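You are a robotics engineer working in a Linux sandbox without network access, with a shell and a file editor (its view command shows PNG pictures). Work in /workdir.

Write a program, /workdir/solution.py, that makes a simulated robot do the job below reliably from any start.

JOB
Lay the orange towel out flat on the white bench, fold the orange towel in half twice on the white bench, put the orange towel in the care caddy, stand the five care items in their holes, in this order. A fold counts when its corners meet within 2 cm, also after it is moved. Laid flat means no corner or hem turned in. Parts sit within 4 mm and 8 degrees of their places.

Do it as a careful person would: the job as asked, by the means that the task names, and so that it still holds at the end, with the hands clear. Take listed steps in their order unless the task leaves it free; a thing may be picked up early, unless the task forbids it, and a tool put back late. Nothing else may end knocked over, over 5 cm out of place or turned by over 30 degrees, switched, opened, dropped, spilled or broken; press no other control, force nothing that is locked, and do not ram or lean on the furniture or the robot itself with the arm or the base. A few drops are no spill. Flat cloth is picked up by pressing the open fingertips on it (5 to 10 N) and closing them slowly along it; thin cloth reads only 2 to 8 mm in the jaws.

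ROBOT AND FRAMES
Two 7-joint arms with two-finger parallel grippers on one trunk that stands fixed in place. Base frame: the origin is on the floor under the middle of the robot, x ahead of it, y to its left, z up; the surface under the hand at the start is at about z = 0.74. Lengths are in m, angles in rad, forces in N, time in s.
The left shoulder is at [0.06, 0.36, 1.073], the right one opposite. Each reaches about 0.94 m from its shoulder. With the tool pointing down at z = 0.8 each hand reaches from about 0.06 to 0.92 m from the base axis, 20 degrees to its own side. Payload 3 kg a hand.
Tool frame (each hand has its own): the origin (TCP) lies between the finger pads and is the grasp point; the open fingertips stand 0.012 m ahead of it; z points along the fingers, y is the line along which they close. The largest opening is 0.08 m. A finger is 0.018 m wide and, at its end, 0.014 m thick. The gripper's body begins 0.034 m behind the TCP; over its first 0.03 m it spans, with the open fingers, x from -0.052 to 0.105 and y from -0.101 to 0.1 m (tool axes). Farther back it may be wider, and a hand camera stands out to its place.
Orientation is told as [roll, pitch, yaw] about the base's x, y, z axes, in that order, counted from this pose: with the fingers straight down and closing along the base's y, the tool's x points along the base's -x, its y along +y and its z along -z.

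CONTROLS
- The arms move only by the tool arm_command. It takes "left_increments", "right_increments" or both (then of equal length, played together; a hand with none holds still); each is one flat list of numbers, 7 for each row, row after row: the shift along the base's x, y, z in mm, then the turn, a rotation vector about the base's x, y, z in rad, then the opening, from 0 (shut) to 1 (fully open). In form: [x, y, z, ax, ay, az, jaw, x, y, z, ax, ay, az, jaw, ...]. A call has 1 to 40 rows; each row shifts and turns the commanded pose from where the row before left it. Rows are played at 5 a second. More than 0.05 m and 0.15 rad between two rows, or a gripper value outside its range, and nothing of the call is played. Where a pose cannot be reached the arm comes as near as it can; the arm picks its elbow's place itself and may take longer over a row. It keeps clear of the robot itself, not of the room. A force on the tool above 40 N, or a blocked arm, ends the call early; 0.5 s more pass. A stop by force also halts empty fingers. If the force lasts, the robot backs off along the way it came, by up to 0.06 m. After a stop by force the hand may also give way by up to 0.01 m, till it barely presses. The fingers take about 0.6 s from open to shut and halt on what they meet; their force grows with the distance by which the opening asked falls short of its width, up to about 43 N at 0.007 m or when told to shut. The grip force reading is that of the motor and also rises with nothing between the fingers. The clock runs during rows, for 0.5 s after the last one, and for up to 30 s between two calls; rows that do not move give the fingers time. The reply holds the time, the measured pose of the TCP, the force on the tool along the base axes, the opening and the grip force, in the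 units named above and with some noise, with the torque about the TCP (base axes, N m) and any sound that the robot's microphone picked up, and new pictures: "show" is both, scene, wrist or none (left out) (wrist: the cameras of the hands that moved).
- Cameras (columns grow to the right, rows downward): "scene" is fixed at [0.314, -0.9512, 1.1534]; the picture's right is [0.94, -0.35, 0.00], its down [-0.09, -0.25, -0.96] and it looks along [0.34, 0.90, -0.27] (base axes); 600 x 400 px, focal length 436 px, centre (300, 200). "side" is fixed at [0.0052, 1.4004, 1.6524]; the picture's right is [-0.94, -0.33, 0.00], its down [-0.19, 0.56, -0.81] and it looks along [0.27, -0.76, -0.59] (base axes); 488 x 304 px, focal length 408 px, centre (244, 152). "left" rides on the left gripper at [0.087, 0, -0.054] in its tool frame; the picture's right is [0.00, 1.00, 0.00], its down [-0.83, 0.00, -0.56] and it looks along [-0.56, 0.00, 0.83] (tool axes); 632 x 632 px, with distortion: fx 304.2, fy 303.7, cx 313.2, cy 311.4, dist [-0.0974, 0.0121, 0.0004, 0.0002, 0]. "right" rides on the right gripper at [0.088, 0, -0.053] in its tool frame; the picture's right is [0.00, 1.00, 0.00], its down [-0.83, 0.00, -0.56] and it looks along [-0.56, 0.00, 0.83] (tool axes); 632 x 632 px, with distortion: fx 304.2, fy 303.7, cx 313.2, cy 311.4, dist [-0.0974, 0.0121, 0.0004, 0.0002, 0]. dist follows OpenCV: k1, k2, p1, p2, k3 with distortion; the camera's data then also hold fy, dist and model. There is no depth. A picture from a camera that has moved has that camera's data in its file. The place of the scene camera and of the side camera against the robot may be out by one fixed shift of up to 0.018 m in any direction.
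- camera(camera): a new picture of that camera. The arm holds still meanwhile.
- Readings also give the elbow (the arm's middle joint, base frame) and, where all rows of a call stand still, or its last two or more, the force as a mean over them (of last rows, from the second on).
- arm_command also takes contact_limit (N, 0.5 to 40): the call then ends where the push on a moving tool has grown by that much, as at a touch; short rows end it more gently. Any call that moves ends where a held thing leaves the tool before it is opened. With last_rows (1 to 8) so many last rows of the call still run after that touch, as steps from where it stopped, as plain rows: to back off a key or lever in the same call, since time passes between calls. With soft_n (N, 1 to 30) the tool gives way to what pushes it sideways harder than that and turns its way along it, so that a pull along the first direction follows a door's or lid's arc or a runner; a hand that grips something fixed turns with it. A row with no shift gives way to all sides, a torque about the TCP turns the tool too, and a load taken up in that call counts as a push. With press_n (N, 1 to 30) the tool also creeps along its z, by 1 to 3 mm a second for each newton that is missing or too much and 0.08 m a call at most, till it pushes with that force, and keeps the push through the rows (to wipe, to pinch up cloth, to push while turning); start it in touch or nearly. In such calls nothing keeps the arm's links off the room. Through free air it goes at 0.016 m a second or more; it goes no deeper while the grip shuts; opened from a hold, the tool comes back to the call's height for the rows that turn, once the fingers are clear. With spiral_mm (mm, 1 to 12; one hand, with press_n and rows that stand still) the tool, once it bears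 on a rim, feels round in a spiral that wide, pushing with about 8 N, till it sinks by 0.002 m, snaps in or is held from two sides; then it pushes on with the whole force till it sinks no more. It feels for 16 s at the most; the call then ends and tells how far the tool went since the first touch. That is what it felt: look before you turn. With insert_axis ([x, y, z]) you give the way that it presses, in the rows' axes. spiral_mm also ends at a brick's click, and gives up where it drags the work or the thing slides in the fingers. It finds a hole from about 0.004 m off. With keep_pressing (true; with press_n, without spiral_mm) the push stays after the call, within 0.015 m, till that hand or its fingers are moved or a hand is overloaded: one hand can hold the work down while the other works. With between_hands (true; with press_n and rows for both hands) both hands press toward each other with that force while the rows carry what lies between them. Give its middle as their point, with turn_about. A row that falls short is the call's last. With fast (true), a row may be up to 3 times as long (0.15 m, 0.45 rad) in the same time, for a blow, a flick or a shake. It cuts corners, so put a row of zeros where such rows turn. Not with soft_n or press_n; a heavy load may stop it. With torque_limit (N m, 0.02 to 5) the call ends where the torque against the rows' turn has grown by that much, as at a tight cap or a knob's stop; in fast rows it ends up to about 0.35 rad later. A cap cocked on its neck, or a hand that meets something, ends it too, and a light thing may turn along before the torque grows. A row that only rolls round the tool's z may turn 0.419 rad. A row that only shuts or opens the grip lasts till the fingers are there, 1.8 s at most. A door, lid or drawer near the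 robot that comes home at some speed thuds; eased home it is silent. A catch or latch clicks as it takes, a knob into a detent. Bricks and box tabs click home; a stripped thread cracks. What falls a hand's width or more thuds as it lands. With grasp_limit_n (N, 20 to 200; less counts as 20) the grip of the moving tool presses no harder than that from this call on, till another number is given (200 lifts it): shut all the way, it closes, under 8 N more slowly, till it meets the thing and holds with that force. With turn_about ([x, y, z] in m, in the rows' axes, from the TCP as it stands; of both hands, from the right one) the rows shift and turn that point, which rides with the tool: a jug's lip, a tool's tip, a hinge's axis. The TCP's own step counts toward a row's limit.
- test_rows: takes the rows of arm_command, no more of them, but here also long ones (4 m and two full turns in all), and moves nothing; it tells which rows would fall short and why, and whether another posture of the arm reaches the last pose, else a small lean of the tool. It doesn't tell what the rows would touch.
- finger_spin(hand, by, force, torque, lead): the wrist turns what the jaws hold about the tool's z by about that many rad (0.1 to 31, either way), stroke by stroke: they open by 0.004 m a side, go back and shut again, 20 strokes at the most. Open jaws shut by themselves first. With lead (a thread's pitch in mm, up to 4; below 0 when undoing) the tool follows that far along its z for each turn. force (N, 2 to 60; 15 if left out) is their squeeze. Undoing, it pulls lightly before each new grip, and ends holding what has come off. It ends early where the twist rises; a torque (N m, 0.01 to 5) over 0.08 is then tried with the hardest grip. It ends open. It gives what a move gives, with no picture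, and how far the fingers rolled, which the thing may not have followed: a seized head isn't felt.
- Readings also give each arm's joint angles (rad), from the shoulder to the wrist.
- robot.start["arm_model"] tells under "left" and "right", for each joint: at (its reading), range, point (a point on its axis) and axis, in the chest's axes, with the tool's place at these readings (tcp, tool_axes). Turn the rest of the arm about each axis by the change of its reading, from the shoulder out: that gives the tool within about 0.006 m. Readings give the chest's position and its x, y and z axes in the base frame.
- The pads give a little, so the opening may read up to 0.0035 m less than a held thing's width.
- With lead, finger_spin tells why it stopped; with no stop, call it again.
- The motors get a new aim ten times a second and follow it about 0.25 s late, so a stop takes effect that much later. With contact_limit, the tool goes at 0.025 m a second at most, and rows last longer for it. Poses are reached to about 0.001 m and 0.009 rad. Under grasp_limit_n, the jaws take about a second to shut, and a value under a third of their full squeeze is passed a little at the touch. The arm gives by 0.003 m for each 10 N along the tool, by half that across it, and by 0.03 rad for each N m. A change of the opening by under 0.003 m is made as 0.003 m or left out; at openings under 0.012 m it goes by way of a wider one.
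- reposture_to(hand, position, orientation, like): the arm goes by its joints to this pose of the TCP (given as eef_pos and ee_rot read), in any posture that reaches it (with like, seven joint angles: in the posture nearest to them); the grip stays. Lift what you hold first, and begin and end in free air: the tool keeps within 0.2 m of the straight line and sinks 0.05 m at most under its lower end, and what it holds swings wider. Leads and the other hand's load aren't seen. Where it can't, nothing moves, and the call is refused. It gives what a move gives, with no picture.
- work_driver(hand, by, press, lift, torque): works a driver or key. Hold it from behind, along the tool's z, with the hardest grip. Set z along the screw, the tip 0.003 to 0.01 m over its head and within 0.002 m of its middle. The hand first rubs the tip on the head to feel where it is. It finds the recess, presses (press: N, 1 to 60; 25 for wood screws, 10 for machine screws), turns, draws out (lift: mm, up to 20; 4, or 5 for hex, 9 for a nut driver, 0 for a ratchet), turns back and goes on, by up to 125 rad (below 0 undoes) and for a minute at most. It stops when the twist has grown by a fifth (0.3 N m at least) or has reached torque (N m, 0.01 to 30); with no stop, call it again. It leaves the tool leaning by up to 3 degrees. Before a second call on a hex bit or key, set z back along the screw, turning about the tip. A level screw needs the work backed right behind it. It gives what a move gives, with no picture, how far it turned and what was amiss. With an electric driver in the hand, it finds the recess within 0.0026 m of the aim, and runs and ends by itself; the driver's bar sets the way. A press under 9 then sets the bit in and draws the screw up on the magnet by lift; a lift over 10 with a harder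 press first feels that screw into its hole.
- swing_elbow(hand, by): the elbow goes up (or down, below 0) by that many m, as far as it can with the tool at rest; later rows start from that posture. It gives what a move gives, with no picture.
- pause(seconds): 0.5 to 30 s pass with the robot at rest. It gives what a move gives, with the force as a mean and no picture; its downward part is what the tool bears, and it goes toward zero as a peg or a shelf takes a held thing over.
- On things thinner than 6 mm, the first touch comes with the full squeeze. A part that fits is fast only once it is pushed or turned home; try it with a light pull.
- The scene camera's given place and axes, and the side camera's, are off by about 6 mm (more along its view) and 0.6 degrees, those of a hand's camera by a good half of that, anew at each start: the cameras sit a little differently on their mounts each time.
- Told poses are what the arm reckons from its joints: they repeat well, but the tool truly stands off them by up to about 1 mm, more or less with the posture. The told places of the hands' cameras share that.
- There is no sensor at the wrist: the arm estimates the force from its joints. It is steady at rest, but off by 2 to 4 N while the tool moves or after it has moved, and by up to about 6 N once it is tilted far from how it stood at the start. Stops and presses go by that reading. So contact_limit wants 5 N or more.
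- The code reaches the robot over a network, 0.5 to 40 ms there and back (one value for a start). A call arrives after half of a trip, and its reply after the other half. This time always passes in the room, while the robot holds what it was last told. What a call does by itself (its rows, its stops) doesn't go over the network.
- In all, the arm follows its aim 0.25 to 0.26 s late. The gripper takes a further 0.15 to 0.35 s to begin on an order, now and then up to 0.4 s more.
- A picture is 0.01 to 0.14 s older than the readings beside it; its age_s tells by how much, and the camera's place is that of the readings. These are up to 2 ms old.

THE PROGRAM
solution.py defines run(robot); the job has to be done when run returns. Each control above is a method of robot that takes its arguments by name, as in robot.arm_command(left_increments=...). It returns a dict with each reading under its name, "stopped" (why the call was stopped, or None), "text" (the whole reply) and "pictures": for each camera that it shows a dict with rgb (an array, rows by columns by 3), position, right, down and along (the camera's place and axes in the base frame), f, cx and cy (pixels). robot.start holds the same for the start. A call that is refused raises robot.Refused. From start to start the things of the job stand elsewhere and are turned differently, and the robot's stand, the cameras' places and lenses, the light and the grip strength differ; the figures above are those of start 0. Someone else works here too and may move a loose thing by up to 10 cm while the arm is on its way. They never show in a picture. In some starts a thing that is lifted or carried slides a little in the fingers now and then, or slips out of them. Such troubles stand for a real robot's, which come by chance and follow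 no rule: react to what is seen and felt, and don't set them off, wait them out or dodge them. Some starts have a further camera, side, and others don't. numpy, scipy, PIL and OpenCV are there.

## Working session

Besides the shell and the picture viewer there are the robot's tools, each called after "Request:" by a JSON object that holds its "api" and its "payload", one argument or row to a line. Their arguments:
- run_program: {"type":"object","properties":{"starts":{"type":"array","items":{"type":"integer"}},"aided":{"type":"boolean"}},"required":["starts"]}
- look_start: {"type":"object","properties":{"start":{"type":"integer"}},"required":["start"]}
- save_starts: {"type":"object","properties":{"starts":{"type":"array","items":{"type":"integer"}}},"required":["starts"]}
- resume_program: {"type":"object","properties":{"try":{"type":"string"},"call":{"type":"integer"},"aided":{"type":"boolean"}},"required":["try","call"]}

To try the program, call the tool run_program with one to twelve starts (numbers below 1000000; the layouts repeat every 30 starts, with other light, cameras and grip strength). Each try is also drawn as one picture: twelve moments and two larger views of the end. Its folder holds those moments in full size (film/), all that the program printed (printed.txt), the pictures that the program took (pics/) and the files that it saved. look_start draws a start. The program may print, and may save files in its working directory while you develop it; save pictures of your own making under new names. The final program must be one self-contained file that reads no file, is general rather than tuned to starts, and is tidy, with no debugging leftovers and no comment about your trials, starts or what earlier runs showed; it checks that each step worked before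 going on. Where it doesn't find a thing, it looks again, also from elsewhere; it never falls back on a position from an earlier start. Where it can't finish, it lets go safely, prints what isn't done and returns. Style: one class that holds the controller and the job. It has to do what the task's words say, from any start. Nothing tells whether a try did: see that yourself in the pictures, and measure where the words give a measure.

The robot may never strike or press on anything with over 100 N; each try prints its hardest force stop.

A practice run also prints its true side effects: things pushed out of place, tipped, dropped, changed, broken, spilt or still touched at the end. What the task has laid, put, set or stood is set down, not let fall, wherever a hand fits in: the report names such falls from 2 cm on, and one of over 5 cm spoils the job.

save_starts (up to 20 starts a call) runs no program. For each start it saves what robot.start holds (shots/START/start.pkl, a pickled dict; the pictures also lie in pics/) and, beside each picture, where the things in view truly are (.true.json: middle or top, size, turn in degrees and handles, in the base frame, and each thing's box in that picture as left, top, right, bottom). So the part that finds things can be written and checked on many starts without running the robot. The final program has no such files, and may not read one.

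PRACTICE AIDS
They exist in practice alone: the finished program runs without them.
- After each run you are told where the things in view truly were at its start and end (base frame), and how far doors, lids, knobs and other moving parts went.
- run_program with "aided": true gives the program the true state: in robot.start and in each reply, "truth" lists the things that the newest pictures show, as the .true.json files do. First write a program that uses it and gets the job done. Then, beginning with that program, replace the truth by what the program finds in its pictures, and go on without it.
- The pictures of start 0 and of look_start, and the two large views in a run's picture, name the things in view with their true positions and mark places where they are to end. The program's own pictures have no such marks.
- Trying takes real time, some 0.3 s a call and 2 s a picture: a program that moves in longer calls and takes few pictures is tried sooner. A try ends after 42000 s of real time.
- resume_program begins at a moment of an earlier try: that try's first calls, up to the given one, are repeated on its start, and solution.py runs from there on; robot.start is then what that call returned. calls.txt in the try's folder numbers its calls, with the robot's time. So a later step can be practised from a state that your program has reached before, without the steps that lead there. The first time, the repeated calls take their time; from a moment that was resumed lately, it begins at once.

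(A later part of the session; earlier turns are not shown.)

```bash
cd /workdir/dev; cat p2_towel.py
```

```text
    # ------------------------------------------------------------------ the towel in pictures

    def orange(self, image):
        """The largest patch that has the towel's colour."""
        red, green, blue = cv2.GaussianBlur(image.astype(np.float32) + 4, (0, 0), 0.7).transpose(2, 0, 1)
        return self.largest(self.opened((red > 1.25 * green) & (red > 1.55 * blue) & (green > 0.9 * blue), 3))

    def outline(self, picture, around=None, radius=1.0, z=BENCH_Z + 0.002):
        """The towel's outline on the bench as points a millimetre apart, counterclockwise; or None."""
        low = np.array([self.near_x + 0.003, self.right_y + 0.003])
        high = np.array([self.near_x + 0.77, self.caddy["middle"][1] + 0.1])
        if around is not None:
            low, high = np.maximum(low, around - radius), np.minimum(high, around + radius)
        if (high - low).min() < 0.01:
            return None
        cloth = self.orange(self.top_down(picture, low, high, z))
        if cloth.sum() < 400:
            return None
        contours = cv2.findContours(cloth.astype(np.uint8), cv2.RETR_EXTERNAL, cv2.CHAIN_APPROX_NONE)[0]
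        points = gaussian_filter1d(low + PIXEL * max(contours, key=len)[:, 0, ::-1], 1.5, axis=0, mode="wrap")
        points = np.vstack([points, points[:1]])
        run = np.r_[0, np.cumsum(np.linalg.norm(np.diff(points, axis=0), axis=1))]
        marks = np.arange(0, run[-1], 0.001)
        points = np.c_[np.interp(marks, run, points[:, 0]), np.interp(marks, run, points[:, 1])]
        return points if self.area(points) > 0 else points[::-1]

    @staticmethod
    def area(outline):
        return cross(outline, np.roll(outline, -1, 0)).sum() / 2

    @staticmethod
    def tip_at(outline, index, stretch=slice(6, 38)):
        """Describes the outline at a vertex: the two edges that meet there, and how much like a bare corner it is."""
        edges = []
        for way in (1, -1):
            points = outline[(index + way * np.arange(400)) % len(outline)]
            middle = points[stretch].mean(0)
            direction = np.linalg.svd(points[stretch] - middle, full_matrices=False)[2][0]
            direction *= np.sign(direction @ (middle - points[0]))
            length = 20
            while length < 390 and np.abs(cross(points[5:length + 5] - points[5], unit(
                    points[length + 4] - points[5]))).max() < 0.0018 + 2e-5 * length:
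                length += 3
            edges.append((middle, direction, length / 1000))
        (m1, d1, l1), (m2, d2, l2) = edges
        angle = np.degrees(np.arccos(np.clip(d1 @ d2, -1, 1)))
        apex = m1 + d1 * cross(m2 - m1, d2) / cross(d1, d2) if 40 < angle < 140 else outline[index]
        blunt = np.linalg.norm(outline - apex, axis=1).min()
        fault = abs(angle - 90) / 8 + max(blunt - 0.003, 0) / 0.002 + max(0.06 - min(l1, l2), 0) / 0.02
        return {"index": index, "point": apex if blunt < 0.007 else outline[index], "blunt": blunt, "angle": angle,
                "apex": apex, "edges": (d1, d2), "lengths": (l1, l2), "inward": unit(d1 + d2), "fault": fault,
                "clean": blunt < 0.009 and abs(angle - 90) < 11}

    def tips(self, outline):
        """All places where the outline turns sharply outward."""
        ahead, behind = np.roll(outline, -16, 0) - outline, outline - np.roll(outline, 16, 0)
        turn = np.arctan2(cross(behind, ahead), (behind * ahead).sum(1))
        peak = np.max([np.roll(turn, k) for k in range(-18, 19)], axis=0)
        return [self.tip_at(outline, i) for i in np.flatnonzero((turn >= peak) & (turn > 0.6))]

    def corners(self, outline):
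        """The corners of a roughly rectangular outline: near left, near right, far right, far left."""
        angle = wrap(np.radians(cv2.minAreaRect((outline / PIXEL).astype(np.float32))[2]), np.pi / 2)
        diagonals = [toward(angle + turn) for turn in (np.pi - 0.6, np.pi + 0.6, -0.6, 0.6)]
        return [self.tip_at(outline, np.argmax(outline @ diagonal), slice(18, 70)) for diagonal in diagonals]

    def look_at_towel(self):
        """The whole outline from above, looking from other places if it isn't seen."""
        near, left = self.place_for_towel()
        middle = np.array([near + 0.13, left - 0.2])
        for shift in ((0.0, 0.0), (0.12, 0.0), (-0.05, 0.15)):
            outline = self.outline(self.look_down("right", middle + shift, 0.48))
            if outline is not None:
                return outline
        raise RuntimeError("the towel was not found")

    def place_for_towel(self):
        """Where the near hem and the left edge of the flat towel go: on the bench, and in easy reach of both hands."""
        left = self.wall_y() - 0.032
        near = self.near_x + 0.03
        while dist((near + FLAP, left - TOWEL_LONG + FROM_CORNER), self.shoulder["right"][:2]) < ELBOW_ROOM:
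            near += 0.005
        return near, left

    def openness(self, outline):
        return self.area(outline) / (TOWEL_LONG * TOWEL_SHORT)

    def lies_flat(self, outline, slack=1.0):
        """Whether the outline is the towel's whole rectangle, with no corner or hem turned in."""
        corners = self.corners(outline)
        points = np.array([corner["point"] for corner in corners])
        sides = np.linalg.norm(np.roll(points, -1, 0) - points, axis=1) - [TOWEL_LONG, TOWEL_SHORT] * 2
        return (np.abs(sides).max() < 0.012 * slack and self.openness(outline) > 0.995 - 0.012 * slack
                and all(c["blunt"] < 0.008 * slack and abs(c["angle"] - 90) < 8 * slack for c in corners))

    def near_hem(self, outline):
        """The ends of the near long hem, one for each hand, if the towel is open enough to be taken by it."""
        ends = dict(zip(HANDS, self.corners(outline)))
        if self.openness(outline) > 0.75 and dist(ends["left"]["point"], ends["right"]["point"]) > TOWEL_LONG - 0.09:
            if all(self.grip_at(h, ends[h], ends[OTHER[h]]["point"]) for h in HANDS):
                return ends
        return None

    def next_corner(self, outline, anchor):
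        """The tip at the other end of the long hem that runs from the anchor, or None."""
        best, best_score = None, -np.inf
        for tip in self.tips(outline):
            offset = anchor - tip["point"]
            aim = tip["edges"][int(offset[0] > 0)] @ unit(offset)
            if (60 < tip["angle"] < 150 and TOWEL_SHORT + 0.015 < np.linalg.norm(offset) < TOWEL_LONG + 0.01
                    and abs(offset[0]) > 0.12 and aim > np.cos(0.45 if tip["angle"] < 115 else 0.3)
                    and self.grip_at("right", tip, anchor)):
                score = 10 * offset[1] - min(tip["fault"], 3)
                if score > best_score:
                    best, best_score = tip, score
        return best

    @staticmethod
    def notch(outline, tip, anchor):
        """Where another hem crosses the one from the tip to the anchor, and the ways that the two go on; or None."""
        way = 1 if tip["point"][0] > anchor[0] else -1
        points = outline[(tip["index"] + way * np.arange(260)) % len(outline)]
        ahead, behind = points[32:] - points[16:-16], points[16:-16] - points[:-32]
        turn = way * np.arctan2(cross(behind, ahead), (behind * ahead).sum(1))
        k = np.argmin(turn)
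        return (points[k + 16], unit(behind[k]), -unit(ahead[k])) if turn[k] < -0.5 else None

    def hem_line(self, picture, start, direction):
        """How plainly a hem shows as a thin dark line on the cloth, from near a point on, in about that direction."""
        low, cell = start - 0.09, 0.0005
        view = self.top_down(picture, low, start + 0.09, BENCH_Z + 0.003, cell=cell)
        shade = np.log(view[..., 0].astype(np.float32) + 4)
        dark = cv2.GaussianBlur(shade, (0, 0), 4) - cv2.GaussianBlur(shade, (0, 0), 1.2)
        dark *= cv2.distanceTransform(self.orange(view).astype(np.uint8), cv2.DIST_L2, 3) > 10
        best = 0.0
        for turn, shift in product(np.arange(-0.4, 0.4, 0.025), np.arange(-0.008, 0.008, cell)):
            line = start + shift * perp(direction) + np.outer(np.arange(0.01, 0.05, 0.001), toward(heading(direction) + turn))
            rows, columns = np.rint((line - low) / cell).astype(int).T
            best = max(best, np.percentile(dark[rows, columns], 30))
        return best

    def lies_on_top(self, outline, tip, anchor):
        """Whether the hem from the tip to the anchor runs over the layer that crosses it, not under it."""
        notch = self.notch(outline, tip, anchor)
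        if notch is None:
            return True
        point, own, crossing = notch
        picture = self.look_down("right", point - 0.035 * unit(own + crossing), 0.17)
        return self.hem_line(picture, point, own) > self.hem_line(picture, point, crossing)

    # ------------------------------------------------------------------ handling cloth

    def holds_cloth(self, hand):
        return self.jaw[hand] == 0 and 0.0012 < self.width(hand) < 0.015

    def grip_at(self, hand, tip, partner=None):
        """How a hand can pinch a tip, or None: the spot, the line that the jaws close on, and the way into the cloth.

        A corner is taken by the hem that runs to the partner if there is room, a narrow tip by its middle.
        """
        grips = [(tip["point"] + 0.02 * tip["inward"], tip["inward"], tip["inward"])]
        if tip["angle"] > 68:
            merits = tip["lengths"] if partner is None else [edge @ (partner - tip["point"]) for edge in tip["edges"]]
            first = int(np.argmax(merits))
            grips = []
            for along, sign in ((tip["edges"][first], 1), (tip["edges"][1 - first], -1)):
                inside = perp(along) * np.sign(perp(along) @ tip["inward"])
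                grips += [(tip["point"] + (FROM_CORNER + more) * along + FROM_HEM * inside, sign * along, inside)
                          for more in (0.0, 0.008, 0.016, 0.024)]
        return next((grip for grip in grips if self.can_pinch(hand, grip)), None)

    def can_pinch(self, hand, grip):
        """Whether the hand gets there, with both fingers on the bench and clear of the caddy."""
        spot, along, _ = grip
        for side in (-1, 1):
            finger = spot + side * (PINCH_GAP / 2 + 0.018) * perp(along)
            offset = finger - self.caddy["middle"]
            local = np.abs([offset @ self.caddy["along"], cross(self.caddy["along"], offset)])
            if (local < np.divide(CADDY_SIZE, 2) + 0.018).all():
                return False
        return self.reaches(hand, spot) and spot[0] > self.near_x + 0.01 and spot[1] > self.right_y + 0.005

    def facing(self, hand, xy, along):
        """The yaw at which the hem in a hand's jaws runs that way."""
        middle = self.middle_yaw(hand, xy)
        return self.allowed_yaw(hand, xy, middle + wrap(heading(along) + self.twist[hand] - middle))

    def hover(self, hand, grip):
        spot, along, _ = grip
        self.twist[hand] = 0.0 if abs(wrap(heading(along) - self.middle_yaw(hand, spot))) < 1.9 else np.pi
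        self.jaw[hand] = PINCH_GAP
        return self.travel(hand, self.aloft(hand, spot, BENCH_Z + 0.1, self.facing(hand, spot, along)), BENCH_Z + 0.15)

    def press(self, hands, layers=1):
        """Lowers the fingertips from just over the cloth until each hand presses with 5 to 10 N."""
        idle = {h: self.state[h + "_force"][2] for h in hands}
        drops = {h: self.here(h)[2] - (BENCH_Z + TIP + LAYER * layers - 0.0005) for h in hands}
        for count in (6, 2, 2, 2):
            if not self.play({h: [[0, 0, -1000 * drops[h] / count, 0, 0, 0, self.jaw[h]]] * count
                              + [[0] * 6 + [self.jaw[h]]] * 2 for h in hands}):
                return
            missing = {h: 7.5 - (self.state[h + "_force"][2] - idle[h]) for h in hands}
            if all(abs(force) < 2.5 for force in missing.values()):
                return
            drops = {h: min(force, 7.0) * GIVE for h, force in missing.items()}

    def pinch(self, grips, layers=1):
        """Presses the open fingertips on the cloth, closes them slowly along it and lifts it a little."""
        hands = list(grips)
        self.jaw.update(dict.fromkeys(hands, PINCH_GAP))
        if self.move({h: [pose(grip[0], BENCH_Z + z, self.here(h)[5]) for z in (0.055, TIP + 0.012)]
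                      for h, grip in grips.items()}, step=0.02, rest=1):
            self.press(hands, layers)
            self.play({h: [[0] * 6 + [gap] for gap in np.linspace(PINCH_GAP, 0.008, 4)[1:]] for h in hands})
            self.set_jaws(hands, 0.0)
            self.move({h: [self.raised(h, 0.016)] for h in hands}, step=0.01, rest=1)
        self.let_go([h for h in hands if not self.holds_cloth(h)])

    def let_go(self, hands):
        if hands:
            self.set_jaws(hands, 0.045)
            self.move({h: [self.aloft(h, self.here(h), self.here(h)[2] + 0.08, self.here(h)[5])] for h in hands}, step=0.03)

    def take(self, tips, partner=None):
        """Pinches the cloth at a tip for each hand, after a close look to see that the tips are still there."""
        grips = {h: self.grip_at(h, tip, tips[OTHER[h]]["point"] if len(tips) > 1 else partner) for h, tip in tips.items()}
        if not (all(grips.values()) and all(self.hover(h, grips[h]) for h in tips)):
            return False
        for deeper in (0.0, 0.004, 0.01, 0.018):
            now = {}
            for hand, tip in tips.items():
                if not self.holds_cloth(hand):
                    outline = self.outline(self.snap(hand), tip["point"], 0.08)
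                    if outline is None or np.linalg.norm(outline - tip["point"], axis=1).min() > 0.03:
                        return False
                    shifts = [seen["point"] - tip["point"] for seen in self.tips(outline)
                              if dist(seen["point"], tip["point"]) < 0.02 and seen["inward"] @ tip["inward"] > 0.95
                              and max(seen["fault"], tip["fault"]) < 3]
                    spot, along, inside = grips[hand]
                    inward = deeper * inside if tip["clean"] else (deeper + 0.008) * tip["inward"]
                    now[hand] = (spot + sum(shifts[:1]) + inward, along, inside)
            if not all(self.can_pinch(h, grip) for h, grip in now.items()):
                return False
            self.pinch(now)
            if all(self.holds_cloth(h) for h in tips):
                return True
        return False

    def shake(self, hands):
        """Shakes the hanging towel out, so that bent hems and corners fall straight, and lets it come to rest."""
        strokes = [-70, 0] + [140, 0, -140, 0] * 2 + [120, 0, -80, 0, 30] + [0] * 10
        self.play({h: [[dx, 0, 0, 0, 0, 0, 0] for dx in strokes] for h in hands}, fast=True)
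        return all(self.holds_cloth(h) for h in hands)

    def put_down(self):
        """Lowers whatever cloth the hands still hold on the free part of the bench, and lets go."""
        near, left = self.place_for_towel()
        spots = {"left": (near + 0.05, left - 0.07), "right": (near + 0.05, left - 0.3)}
        holding = [h for h in HANDS if self.holds_cloth(h)]
        if any(self.here(h)[2] > BENCH_Z + 0.06 for h in holding):
            self.move({h: [self.aloft(h, spots[h], BENCH_Z + 0.04, self.here(h)[5])] for h in holding}, step=0.03)
        self.let_go([h for h in HANDS if self.jaw[h] == 0])

    # ------------------------------------------------------------------ laying the towel flat

    def hanging_spot(self):
        return np.array([0.52, min(self.wall_y() - 0.1, -0.12), 1.47])

    @staticmethod
    def level(hand, point, back=0.0, turn=0.0):
        """A pose with the fingers nearly level and pointing across the bench, so far short of a point."""
        yaw = -SIDE[hand] * (1.3 - turn)
        return tilted(point[:2] - back * toward(yaw), point[2], yaw, 1.3)

    def lowest_line(self, picture, spot):
        """The sight line to the lowest point of the towel that hangs under a spot, or None."""
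        sure = self.orange(picture["rgb"][:345])
        if sure.sum() < 150:
            return None
        red, green, blue = self.balanced(picture)[:345].transpose(2, 0, 1)      # seen edge on, the cloth is paler
        labels = cv2.connectedComponents((sure | (red > 1.04 * green) & (red > 1.2 * blue)).astype(np.uint8))[1]
        cloth = (labels == labels[sure][0]) & (cv2.distanceTransform((~sure).astype(np.uint8), cv2.DIST_L2, 3) < 60)
        lines = self.sight_lines(picture, np.argwhere(cloth)[:, ::-1]) @ picture["axes"]
        offset = spot[:2] - picture["position"][:2]
        lines *= (offset @ offset / np.maximum(lines[:, :2] @ offset, 1e-6))[:, None]
        bottom = lines[np.argmin(lines[:, 2])]
        near = lines[(np.linalg.norm(lines - bottom, axis=1) < 0.03) & (lines[:, 2] < bottom[2] + 0.015)]
        return np.r_[near[:, :2].mean(0), bottom[2]]

    def lowest_point(self, hand):
        """Where the towel in the other hand ends, from two pictures side by side; or None."""
        spot, sights = self.hanging_spot(), []
        height = spot[2] - 0.38
        for side in (-1, 1, -1, 1):
            self.go(hand, self.level(hand, np.array([spot[0] + 0.06 * side, spot[1], height + 0.03]), 0.17),
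                    rest=2 if sights else 15)
            picture = self.snap(hand)
            line = self.lowest_line(picture, spot)
            if line is None:
                height, sights = min(height + 0.1, spot[2] - 0.22), []
                continue
            sights.append((picture["position"], line))
            height = np.clip(picture["position"][2] + line[2], max(height - 0.04, spot[2] - 0.48), spot[2] - 0.22)
            if len(sights) > 1:
                (a, u), (b, v) = sights[-2:]
                ends = a + u * cross(b - a, v) / cross(u, v), b + v * cross(b - a, u) / cross(u, v)
                if dist(*ends) < 0.035 and dist(ends[0][:2], spot[:2]) < 0.15:
                    return min(ends, key=lambda end: end[2])
        return None

    def take_lowest(self, hand):
        """The other hand lets the towel hang, and this one takes its lowest corner."""
        holder, spot = OTHER[hand], self.hanging_spot()
        self.jaw[hand], self.twist[hand] = OPEN, 0.0
        if self.here(holder)[2] < BENCH_Z + 0.3:
            self.go(holder, self.aloft(holder, self.here(holder), BENCH_Z + 0.4, self.here(holder)[5]))
        waiting = self.level(hand, spot - [0, 0, 0.33], 0.24)
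        if hand == "left":                          # on a straight way there its wrist may flip over
            self.set_jaws([hand], OPEN, rest=0)
            self.reposture(hand, waiting, [0.85, -0.25, -0.1, 2.4, 1.95, 0.6, -2.25])
        for turn in (0.0, 0.8, 0.4, 0.0, 0.8):      # a corner that faces the hand broadside slips out of the jaws
            if not turn:                            # shaken just over the bench, it cannot be flung off it
                if not (self.move({holder: [self.level(holder, spot + [0.03, 0, -0.2])], hand: [waiting]})
                        and self.shake([holder])):
                    break
            if not (self.go(holder, self.level(holder, spot, turn=turn)) and self.holds_cloth(holder)):
                break
            tip = self.lowest_point(hand)
            if tip is not None and tip[2] > BENCH_Z + 0.2:
                grip = tip + [0, 0, 0.016]
                self.go(hand, self.level(hand, grip, 0.08), self.level(hand, grip, -0.002), step=0.025)
                self.set_jaws([hand], 0.0)
                if self.holds_cloth(hand):
                    return True
                self.set_jaws([hand], OPEN)
                self.go(hand, self.level(hand, grip, 0.22))
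        return False

    def hand_over(self, hand):
        """Of two hands that hold the towel one above the other, the lower goes up and the upper lets go."""
        spot, other = self.hanging_spot(), OTHER[hand]
        self.move({hand: [self.level(hand, spot - [0, 0, z], back) for z, back in ((0.2, 0.04), (0.05, 0.0))],
                   other: [self.level(other, spot - [0, 0, z], 0.14) for z in (0.05, 0.18)]})
        self.set_jaws([other], OPEN)

    def spread(self, span, hang, end, way, height=0.03):
        """Both hands lift the towel `span` apart so that it hangs by `hang`, shake it out and draw it along x.

        The left hand stops at `end`, at that height.
        """
        y = {"left": end[1], "right": end[1] - span}
        start = max(end[0] - way * (hang - height + 0.09), 0.29)
        while self.stretch("left", (start, y["left"]), BENCH_Z + hang + 0.05, 0.7) > 0.69:
            start -= 0.005

        def carry(*points, **options):
            return self.move({h: [self.aloft(h, (x, y[h]), BENCH_Z + z, self.facing(h, (end[0], y[h]), (0, -SIDE[h])))
                                  for x, z in points] for h in HANDS}, **options)

        if self.here("left")[2] < BENCH_Z + 0.15:
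            self.move({h: [self.aloft(h, self.here(h), BENCH_Z + 0.15, self.here(h)[5])] for h in HANDS})
        if not (carry((0.47, hang + 0.14)) and self.shake(HANDS)):
            return False
        carry((start, hang + 0.05), step=0.03, rest=6)
        return carry((start, hang + 0.015), (start + 0.06 * way, hang - 0.012), (end[0] - 0.02 * way, height + 0.005),
                     (end[0], height), step=0.02) and all(self.holds_cloth(h) for h in HANDS)

    def lay_by_hem(self, span, way):
        near, left = self.place_for_towel()
        end = (near + (FLAP if way < 0 else TOWEL_SHORT - FLAP), left - FROM_CORNER)
        if self.spread(span, TOWEL_SHORT - FLAP, end, way):
            self.let_go(HANDS)

    def apart(self):
        return dist(self.here("left")[:3], self.here("right")[:3])

    def take_middle(self):
        """The right hand pinches the towel far from its edges: for one that offers no tip, or lies in the caddy."""
        outline, along, options = self.look_at_towel(), self.caddy["along"], []
        polygon = (outline[::4] / PIXEL).astype(np.float32)
        for spot in product(*(np.arange(low, high, 0.01) for low, high in zip(outline.min(0), outline.max(0)))):
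            grip, offset = (np.array(spot), perp(along), None), spot - self.caddy_point(-0.03, 0)
            inside = max(abs(offset @ along), abs(cross(along, offset))) < 0.075 and self.reaches("right", spot)
            if inside or self.can_pinch("right", grip):
                options.append((cv2.pointPolygonTest(polygon, tuple(grip[0] / PIXEL), True), grip, 6 if inside else 2))
        if options:
            _, grip, layers = max(options, key=lambda option: option[0])
            self.park("left", far=True)
            if self.hover("right", grip):
                self.pinch({"right": grip}, layers)
        return self.holds_cloth("right")

    def take_diagonal(self, outline):
        """From any heap: what hangs lowest is a corner, and what hangs lowest from a corner is the opposite one."""
        middle = outline.mean(0)
        tips = [tip for tip in self.tips(outline) if self.grip_at("right", tip)]
        tips.sort(key=lambda tip: min(tip["fault"], 3) - 15 * dist(tip["point"], middle)
                  + 5 * (dist(tip["point"], self.shoulder["right"][:2]) < ELBOW_ROOM - 0.02))
        if not (any(self.take({"right": tip}) for tip in tips[:2]) or self.take_middle()):
            return False
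        if not self.take_lowest("left"):
            return False
        self.hand_over("left")
        return self.take_lowest("right")

    def take_fold(self, outline):
        """The right hand pinches the right end of the fold that the towel was laid by."""
        edge = outline[np.abs(outline[:, 1] - self.right_y - 0.04) < 0.002]
        for deeper in (0.014, 0.024) if len(edge) else ():
            grip = (edge[np.argmin(edge[:, 0])] + [deeper, 0], np.array([0.0, 1.0]), None)
            if not self.holds_cloth("right") and self.can_pinch("right", grip) and self.hover("right", grip):
                self.pinch({"right": grip})
        return self.holds_cloth("right")

    def open_out(self, outline):
        """Lays the towel by a diagonal, turning it over until a long hem from the left hand lies on top; then by that hem."""
        near, left = self.place_for_towel()
        holding, span = self.take_diagonal(outline), DIAGONAL_SPAN
        for way in (-1, 1, -1, 1):
            end = (max(near - 0.02, self.near_x + 0.05) if way < 0 else near + 0.29, left - 0.01)
            if not (holding and self.spread(span, 0.235, end, way)):
                return
            self.let_go(["right"])
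            outline, anchor = self.look_at_towel(), self.here("left")[:2]
            tip = self.next_corner(outline, anchor)
            if tip is not None and self.lies_on_top(outline, tip, anchor):
                if self.take({"right": tip}, anchor):
                    self.lay_by_hem(min(self.apart(), HEM_SPAN), 1)
                return
            if tip is not None and way < 0 and self.take_fold(outline):
                span = self.apart()
            else:
                holding, span = self.take_lowest("right"), DIAGONAL_SPAN

    def brush(self, start, end, *heights):
        """A stroke with the shut fingers of the right hand, their tips so high over the bench at its start and later."""
        first, later = np.add(heights, BENCH_Z + TIP)
        end = np.array([end[0], min(end[1], self.wall_y() - 0.028)])
        yaw = self.yaw_for("right", end, self.caddy["along"], 1.0)
        self.jaw["right"] = 0.0
        if self.reaches("right", end) and self.travel("right", pose(start, first + 0.02, yaw), BENCH_Z + 0.075):
            self.go("right", pose(start, first, yaw), pose((start + end) / 2, later, yaw), pose(end, later, yaw),
                    pose(end, later + 0.012, yaw), step=0.012)

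    def smooth(self, corners, layers=1):
        """Brushes corners down and outward, just clear of the cloth."""
        height = 0.0015 + 0.0025 * layers
        for corner in corners:
            end = corner["apex"] if corner["blunt"] < 0.025 else corner["point"]
            self.brush(end + 0.065 * corner["inward"], end + 0.003 * corner["inward"], height, height)

    def lay_flat(self):
        """Opens the towel out and lays it by a long hem again and again until it lies flat; returns its outline."""
        relaid, way = 0, 1
        for _ in range(20):
            self.put_down()
            self.park("left")
            outline = self.look_at_towel()
            if self.lies_flat(outline, 2.5):
                self.smooth(self.corners(outline))
                outline = self.look_at_towel()
                if self.lies_flat(outline) and self.near_hem(outline):
                    return outline
            ends = self.near_hem(outline) if relaid < (9 if self.openness(outline) > 0.95 else 4) else None
            relaid = relaid + 1 if ends else 0
            if ends is None:
                self.open_out(outline)
                way = 1
            elif self.take(ends):
                clean = all(tip["clean"] for tip in ends.values())
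                way = -1 if clean and (way > 0 or self.openness(outline) > 0.97 and relaid % 3) else 1
                self.lay_by_hem(min(self.apart() + 0.015 * clean, HEM_SPAN), way)
        raise RuntimeError("the towel could not be laid flat")
```

```bash
cd /workdir/dev; cat p3_fold.py p9_tail.py
```

```text
    # ------------------------------------------------------------------ folding and stowing

    def hem_middle(self, hand, near, far):
        """The grip at the middle of a short hem, by a picture from straight above it; None if the hem has moved."""
        hem = unit(far["apex"] - near["apex"])
        inside = -SIDE[hand] * perp(hem)
        spot = (near["apex"] + far["apex"]) / 2
        self.twist[hand], self.jaw[hand] = 0.0, PINCH_GAP
        self.travel(hand, self.aloft(hand, spot + 0.04 * inside, BENCH_Z + 0.2, self.facing(hand, spot, inside)))
        outline, ends = self.outline(self.snap(hand), spot, 0.2), []
        for corner in (near, far) if outline is not None else ():
            close = outline[np.linalg.norm(outline - corner["apex"], axis=1) < 0.03]
            if len(close):
                ends.append(close[np.abs(cross(hem, close - close[np.argmin(close @ corner["inward"])])) < 0.02])
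        if len(ends) < 2:
            return None
        along = (np.percentile(ends[0] @ hem, 10) + np.percentile(ends[1] @ hem, 90)) / 2
        across = np.median(outline[np.linalg.norm(outline - spot, axis=1) < 0.04] @ inside)
        return (along + 0.002) * hem + (across + FROM_CORNER) * inside, inside, None

    def fold_lengthwise(self, outline):
        """Both hands pinch up the towel's long middle line, so that its halves hang together, and lay it down so."""
        near_left, near_right, far_right, far_left = self.corners(outline)
        grips = {"left": self.hem_middle("left", near_left, far_left),
                 "right": self.hem_middle("right", near_right, far_right)}
        if not all(grip and self.can_pinch(h, grip) and self.hover(h, grip) for h, grip in grips.items()):
            return False
        for _ in range(3):
            self.pinch({h: grip for h, grip in grips.items() if not self.holds_cloth(h)})
            if all(self.holds_cloth(h) for h in HANDS):
                break
        else:
            return False
        end = (0.43, self.place_for_towel()[1] - FROM_CORNER)
        if not self.spread(self.apart(), TOWEL_SHORT / 2 - 0.006, end, -1):
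            return False
        self.let_go(HANDS)
        return True

    @staticmethod
    def ends_of(outline):
        """The middles of the folded towel's right and left end, and its widths there."""
        along = perp(toward(wrap(np.radians(cv2.minAreaRect((outline / PIXEL).astype(np.float32))[2]), np.pi / 2)))
        u, v = outline @ along, outline @ perp(along)
        middles, widths = [], []
        for depth in (u - u.min(), u.max() - u):
            sides = v[np.abs(depth - min(0.035, depth.max() / 2)) < 0.01]
            middle = (sides.max() + sides.min()) / 2
            end = u[(depth < depth.max() / 2) & (np.abs(v - middle) < 0.35 * np.ptp(sides))]
            middles.append((np.median(end) if len(end) else u[np.argmin(depth)]) * along + middle * perp(along))
            widths.append(np.ptp(sides))
        return *middles, widths

    def end_now(self, picture, middle, way):
        """Where a close picture shows the towel's colour to end, going that way near a point; or None."""
        steps = np.arange(-0.045, 0.04, PIXEL)
        points = middle + steps[:, None, None] * way + np.arange(-0.04, 0.04, 0.002)[:, None] * perp(way)
        pixels = self.pixels(picture, np.dstack([points, np.full(points.shape[:2], BENCH_Z + 0.003)]))
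        colours = np.log(picture["rgb"][pixels[..., 1], pixels[..., 0]] + 4.0)
        cloth = np.median(colours[:10], axis=(0, 1))
        unlike = np.median(np.abs(colours - cloth).max(2), axis=1)
        end = np.argmax(np.cumsum(0.25 - np.minimum(unlike, 0.5)))
        return middle + steps[end] * way if cloth[0] - cloth[2] > 0.44 and end < len(steps) - 5 else None

    def slide_to_edge(self, outline, layers):
        """Slides the folded towel until its right end juts over the bench's edge; the middles of its ends, or None."""
        right, left, _ = self.ends_of(outline)
        length = dist(right, left)
        for _ in range(5):
            way = unit(left - right)
            right, yaw = left - length * way, heading(-perp(way))
            right = self.end_now(self.look_down("right", right, 0.2), right, -way)
            if right is None:
                return None
            pull = (right[1] - self.right_y + OVERHANG) / way[1]
            if abs(pull) < 0.0035:
                return right, left
            spot = right + (0.06 - min(pull, 0)) * way
            self.jaw["right"] = PINCH_GAP
            self.travel("right", pose(spot, BENCH_Z + 0.07, yaw), BENCH_Z + 0.1)
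            if self.go("right", pose(spot, BENCH_Z + TIP + 0.012 + LAYER * layers, yaw), step=0.02, rest=1):
                self.press(["right"], layers)
                self.go("right", self.here("right") - np.r_[(pull + 0.002 * np.sign(pull)) * way, 0, 0, 0, 0], step=0.008)
            self.go("right", self.raised("right", 0.06), step=0.02)
            right, left, _ = self.ends_of(self.look_at_towel())
        return None

    def take_end(self, right, way, gap, thickest):
        """Takes the end that juts over the edge by its faces, with level fingers; the lower one strokes it up."""
        edge = right + (self.right_y - right[1]) / way[1] * way

        def at(out, z, lean=1.57):
            return pose(edge - (TIP + out) * way, BENCH_Z + z, heading(-perp(way)), lean * way)

        self.jaw["right"] = gap
        if not self.travel("right", at(0.05, 0.12, 1.2)):
            return False
        for out, stroke in ((0.0035, 0.0025), (0.002, 0.005), (0.002, 0.001)):
            if (self.go("right", at(0.035, gap / 2 - 0.017), step=0.03)
                    and self.go("right", at(out, gap / 2 - 0.017), step=0.008, contact_limit=8)
                    and self.go("right", at(out + stroke, gap / 2 + 0.002), step=0.006)
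                    and self.play({"right": [[0, 0, -1000 * (gap - 0.012) / 8, 0, 0, 0, opening]
                                             for opening in np.linspace(gap, 0.012, 5)[1:]]})):
                self.set_jaws(["right"], 0.0)
            if self.jaw["right"] == 0 and 0.0022 < self.width("right") < thickest:
                return True
            self.set_jaws(["right"], gap)
            self.go("right", at(0.035, 0.006), step=0.015)
        self.go("right", at(0.05, 0.15, 1.2), step=0.03)
        return False

    def fold_across(self, outline):
        """The right hand carries the right end of the strip over to the left one, which it keeps in sight."""
        ends = self.slide_to_edge(outline, 2)
        if ends is None:
            return False
        way = unit(ends[1] - ends[0])
        right, left = ends - 0.024 * perp(way)      # held nearer to its two corners, they cannot curl under
        if not self.take_end(right, way, 0.044, 0.0036):
            return False
        start = self.here("right")
        flap = (start[:2] - right) @ way + 0.0165

        def carry(origin, *marks):
            return self.go("right", *(pose(origin + shift * way, BENCH_Z + z, start[5], lean * way)
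                                      for shift, z, lean in marks), step=0.018, rest=1) and self.holds_cloth("right")

        if not carry(start[:2], (0.01, 0.05, 1.1), (0.035, 0.075, 0.6), (0.08, 0.105, 0.2), (0.18, 0.15, 0.0)):
            return False
        left = self.end_now(self.snap("right"), left, way)
        if left is None or not (carry(left - flap * way, (-0.09, 0.12, LEAN), (-0.053, 0.075, LEAN))
                                and carry(left - flap * way, (-0.01, 0.045, -0.1), (0.0, 0.024, 0.0))):
            return False
        self.let_go(["right"])
        return True

    def seams(self, picture, outline, z, margin):
        """The points where the towel's top shows a hem or a fold, farther than `margin` inside its outline."""
        low, high = outline.min(0) - 0.01, outline.max(0) + 0.01
        shade = np.log(self.top_down(picture, low, high, z)[..., 0].astype(np.float32) + 4)
        lines = np.abs(cv2.GaussianBlur(shade, (0, 0), 2.5) - cv2.GaussianBlur(shade, (0, 0), 1.2))
        cloth = cv2.fillPoly(np.zeros(shade.shape, np.uint8), [np.rint((outline - low)[:, ::-1] / PIXEL).astype(np.int32)], 1)
        inside = PIXEL * cv2.distanceTransform(cloth, cv2.DIST_L2, 3) > margin
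        found = inside & (lines > max(0.035, 8 * np.median(lines[inside])))
        labels, stats = cv2.connectedComponentsWithStats(found.astype(np.uint8))[1:3]
        return low + PIXEL * np.argwhere(found & (stats[labels, 4] >= 8))

    def inspect(self, folds):
        """The outline of the folded towel if it has the size that it should, else None; and the seams on its top."""
        z = BENCH_Z + LAYER * 2 * folds
        self.park("left")
        picture = self.look_down("right", self.look_at_towel().mean(0), 0.3)
        outline = self.outline(picture, z=z)
        if outline is None:
            return None, ()
        sides = PIXEL * np.sort(cv2.minAreaRect((outline / PIXEL).astype(np.float32))[1])
        if np.abs(sides - [TOWEL_SHORT / 2, TOWEL_LONG / folds]).max() > 0.018 or self.area(outline) < 0.9 * sides.prod():
            return None, ()
        return outline, self.seams(picture, outline, z, 0.026 / folds)

    def turn_back_ears(self):
        """Brushes flat what has flopped over at the packet's open end; its outline if its four corners then meet."""
        for stroke in range(4):
            outline, seams = self.inspect(2)
            if outline is None or len(seams) == 0:
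                return outline
            creased, *_, loose = self.corners(outline)
            depths = (seams - creased["apex"]) @ unit(creased["inward"] + [0.3, 0])
            if stroke > 1 and depths.max() < 0.07:      # the crease may stay a little arched
                return outline
            corner = min((creased, loose), key=lambda one: dist(one["apex"], seams.mean(0)))
            tip = seams[np.argmax(depths if corner is creased else (seams - loose["apex"]) @ loose["inward"])]
            way = unit(corner["apex"] - tip)
            self.brush(tip - 0.02 * way, corner["apex"] + 0.01 * way, 0.0115, 0.0145)
        return None

    def stow(self, outline):
        """Takes the packet by its fold, lets it hang straight, trails it over the rack and lays it in the compartment."""
        self.look_for_caddy()
        self.park("left", far=True)
        ends = self.slide_to_edge(outline, 4)
        if ends is None:
            return False
        way = unit(ends[1] - ends[0])
        if not self.take_end(ends[0], way, 0.056, 0.015):
            return False
        at, yaw = self.here("right"), heading(perp(self.caddy["along"]))
        lift = [pose(at[:2] + shift * way, BENCH_Z + z, at[5], lean * way)
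                for shift, z, lean in ((0.0, 0.05, 1.1), (0.04, 0.16, 0.3), (0.12, 0.26, 0.0))]
        lay = [self.aloft("right", self.caddy_point(along, 0), BENCH_Z + z, yaw) for along, z in (
            (0.2, 0.26), (0.2, 0.207), (0.1, 0.182), (0.02, 0.123), (-0.052, 0.072), (-0.08, 0.055), (-0.08, 0.034))]
        for poses, step in ((lift, 0.02), (lay[:2], 0.025), (lay[2:], 0.015)):
            self.go("right", *poses, step=step, rest=3)
            if not self.holds_cloth("right"):
                return False
        self.let_go(["right"])
        return True

    def in_compartment(self, outline):
        offsets = outline - self.caddy_point(-0.03, 0)
        return max(np.abs(offsets @ self.caddy["along"]).max() - 0.01, np.abs(cross(self.caddy["along"], offsets)).max()) < 0.116

    def fold_and_stow(self):
        """Takes the towel from flat to stowed; False where a step doesn't pass its check."""
        if not self.fold_lengthwise(self.lay_flat()):
            return False
        outline, seams = self.inspect(1)
        if outline is None or len(seams):
            return False
        self.smooth(self.corners(outline)[2:], 2)
        outline = self.turn_back_ears() if self.fold_across(outline) else None
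        if outline is None:
            return False
        self.smooth(self.corners(outline)[3:], 4)
        if not self.stow(outline):
            return False
        outline, seams = self.inspect(2)
        return outline is not None and len(seams) == 0 and self.in_compartment(outline)


    # ------------------------------------------------------------------ the job

    def withdraw(self):
        """Sets down whatever the hands still hold and takes them clear of the bench."""
        if self.caddy is not None:
            for hand in HANDS:
                if self.jaw[hand] == 0 and self.width(hand) > 0.015:
                    self.set_down(hand, 0.085)
            self.put_down()
        for hand in HANDS:
            self.park(hand, far=True)

    def run(self):
        to_do = ["lay the towel flat, fold it twice and put it in the caddy", "stand the care items in their holes"]
        try:
            self.survey()
            if not any(self.fold_and_stow() for _ in range(6)):
                raise RuntimeError("the folds did not come out neat")
            del to_do[0]
            self.stand_items()
            print("Done: the folded towel is in the caddy and the five care items stand in their holes.")
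        except (RuntimeError, self.robot.Refused) as reason:
            print(f"Not done: {'; '.join(to_do)} ({reason}).")
        with suppress(self.robot.Refused):
            self.withdraw()


def run(robot):
    CaddyJob(robot).run()
```

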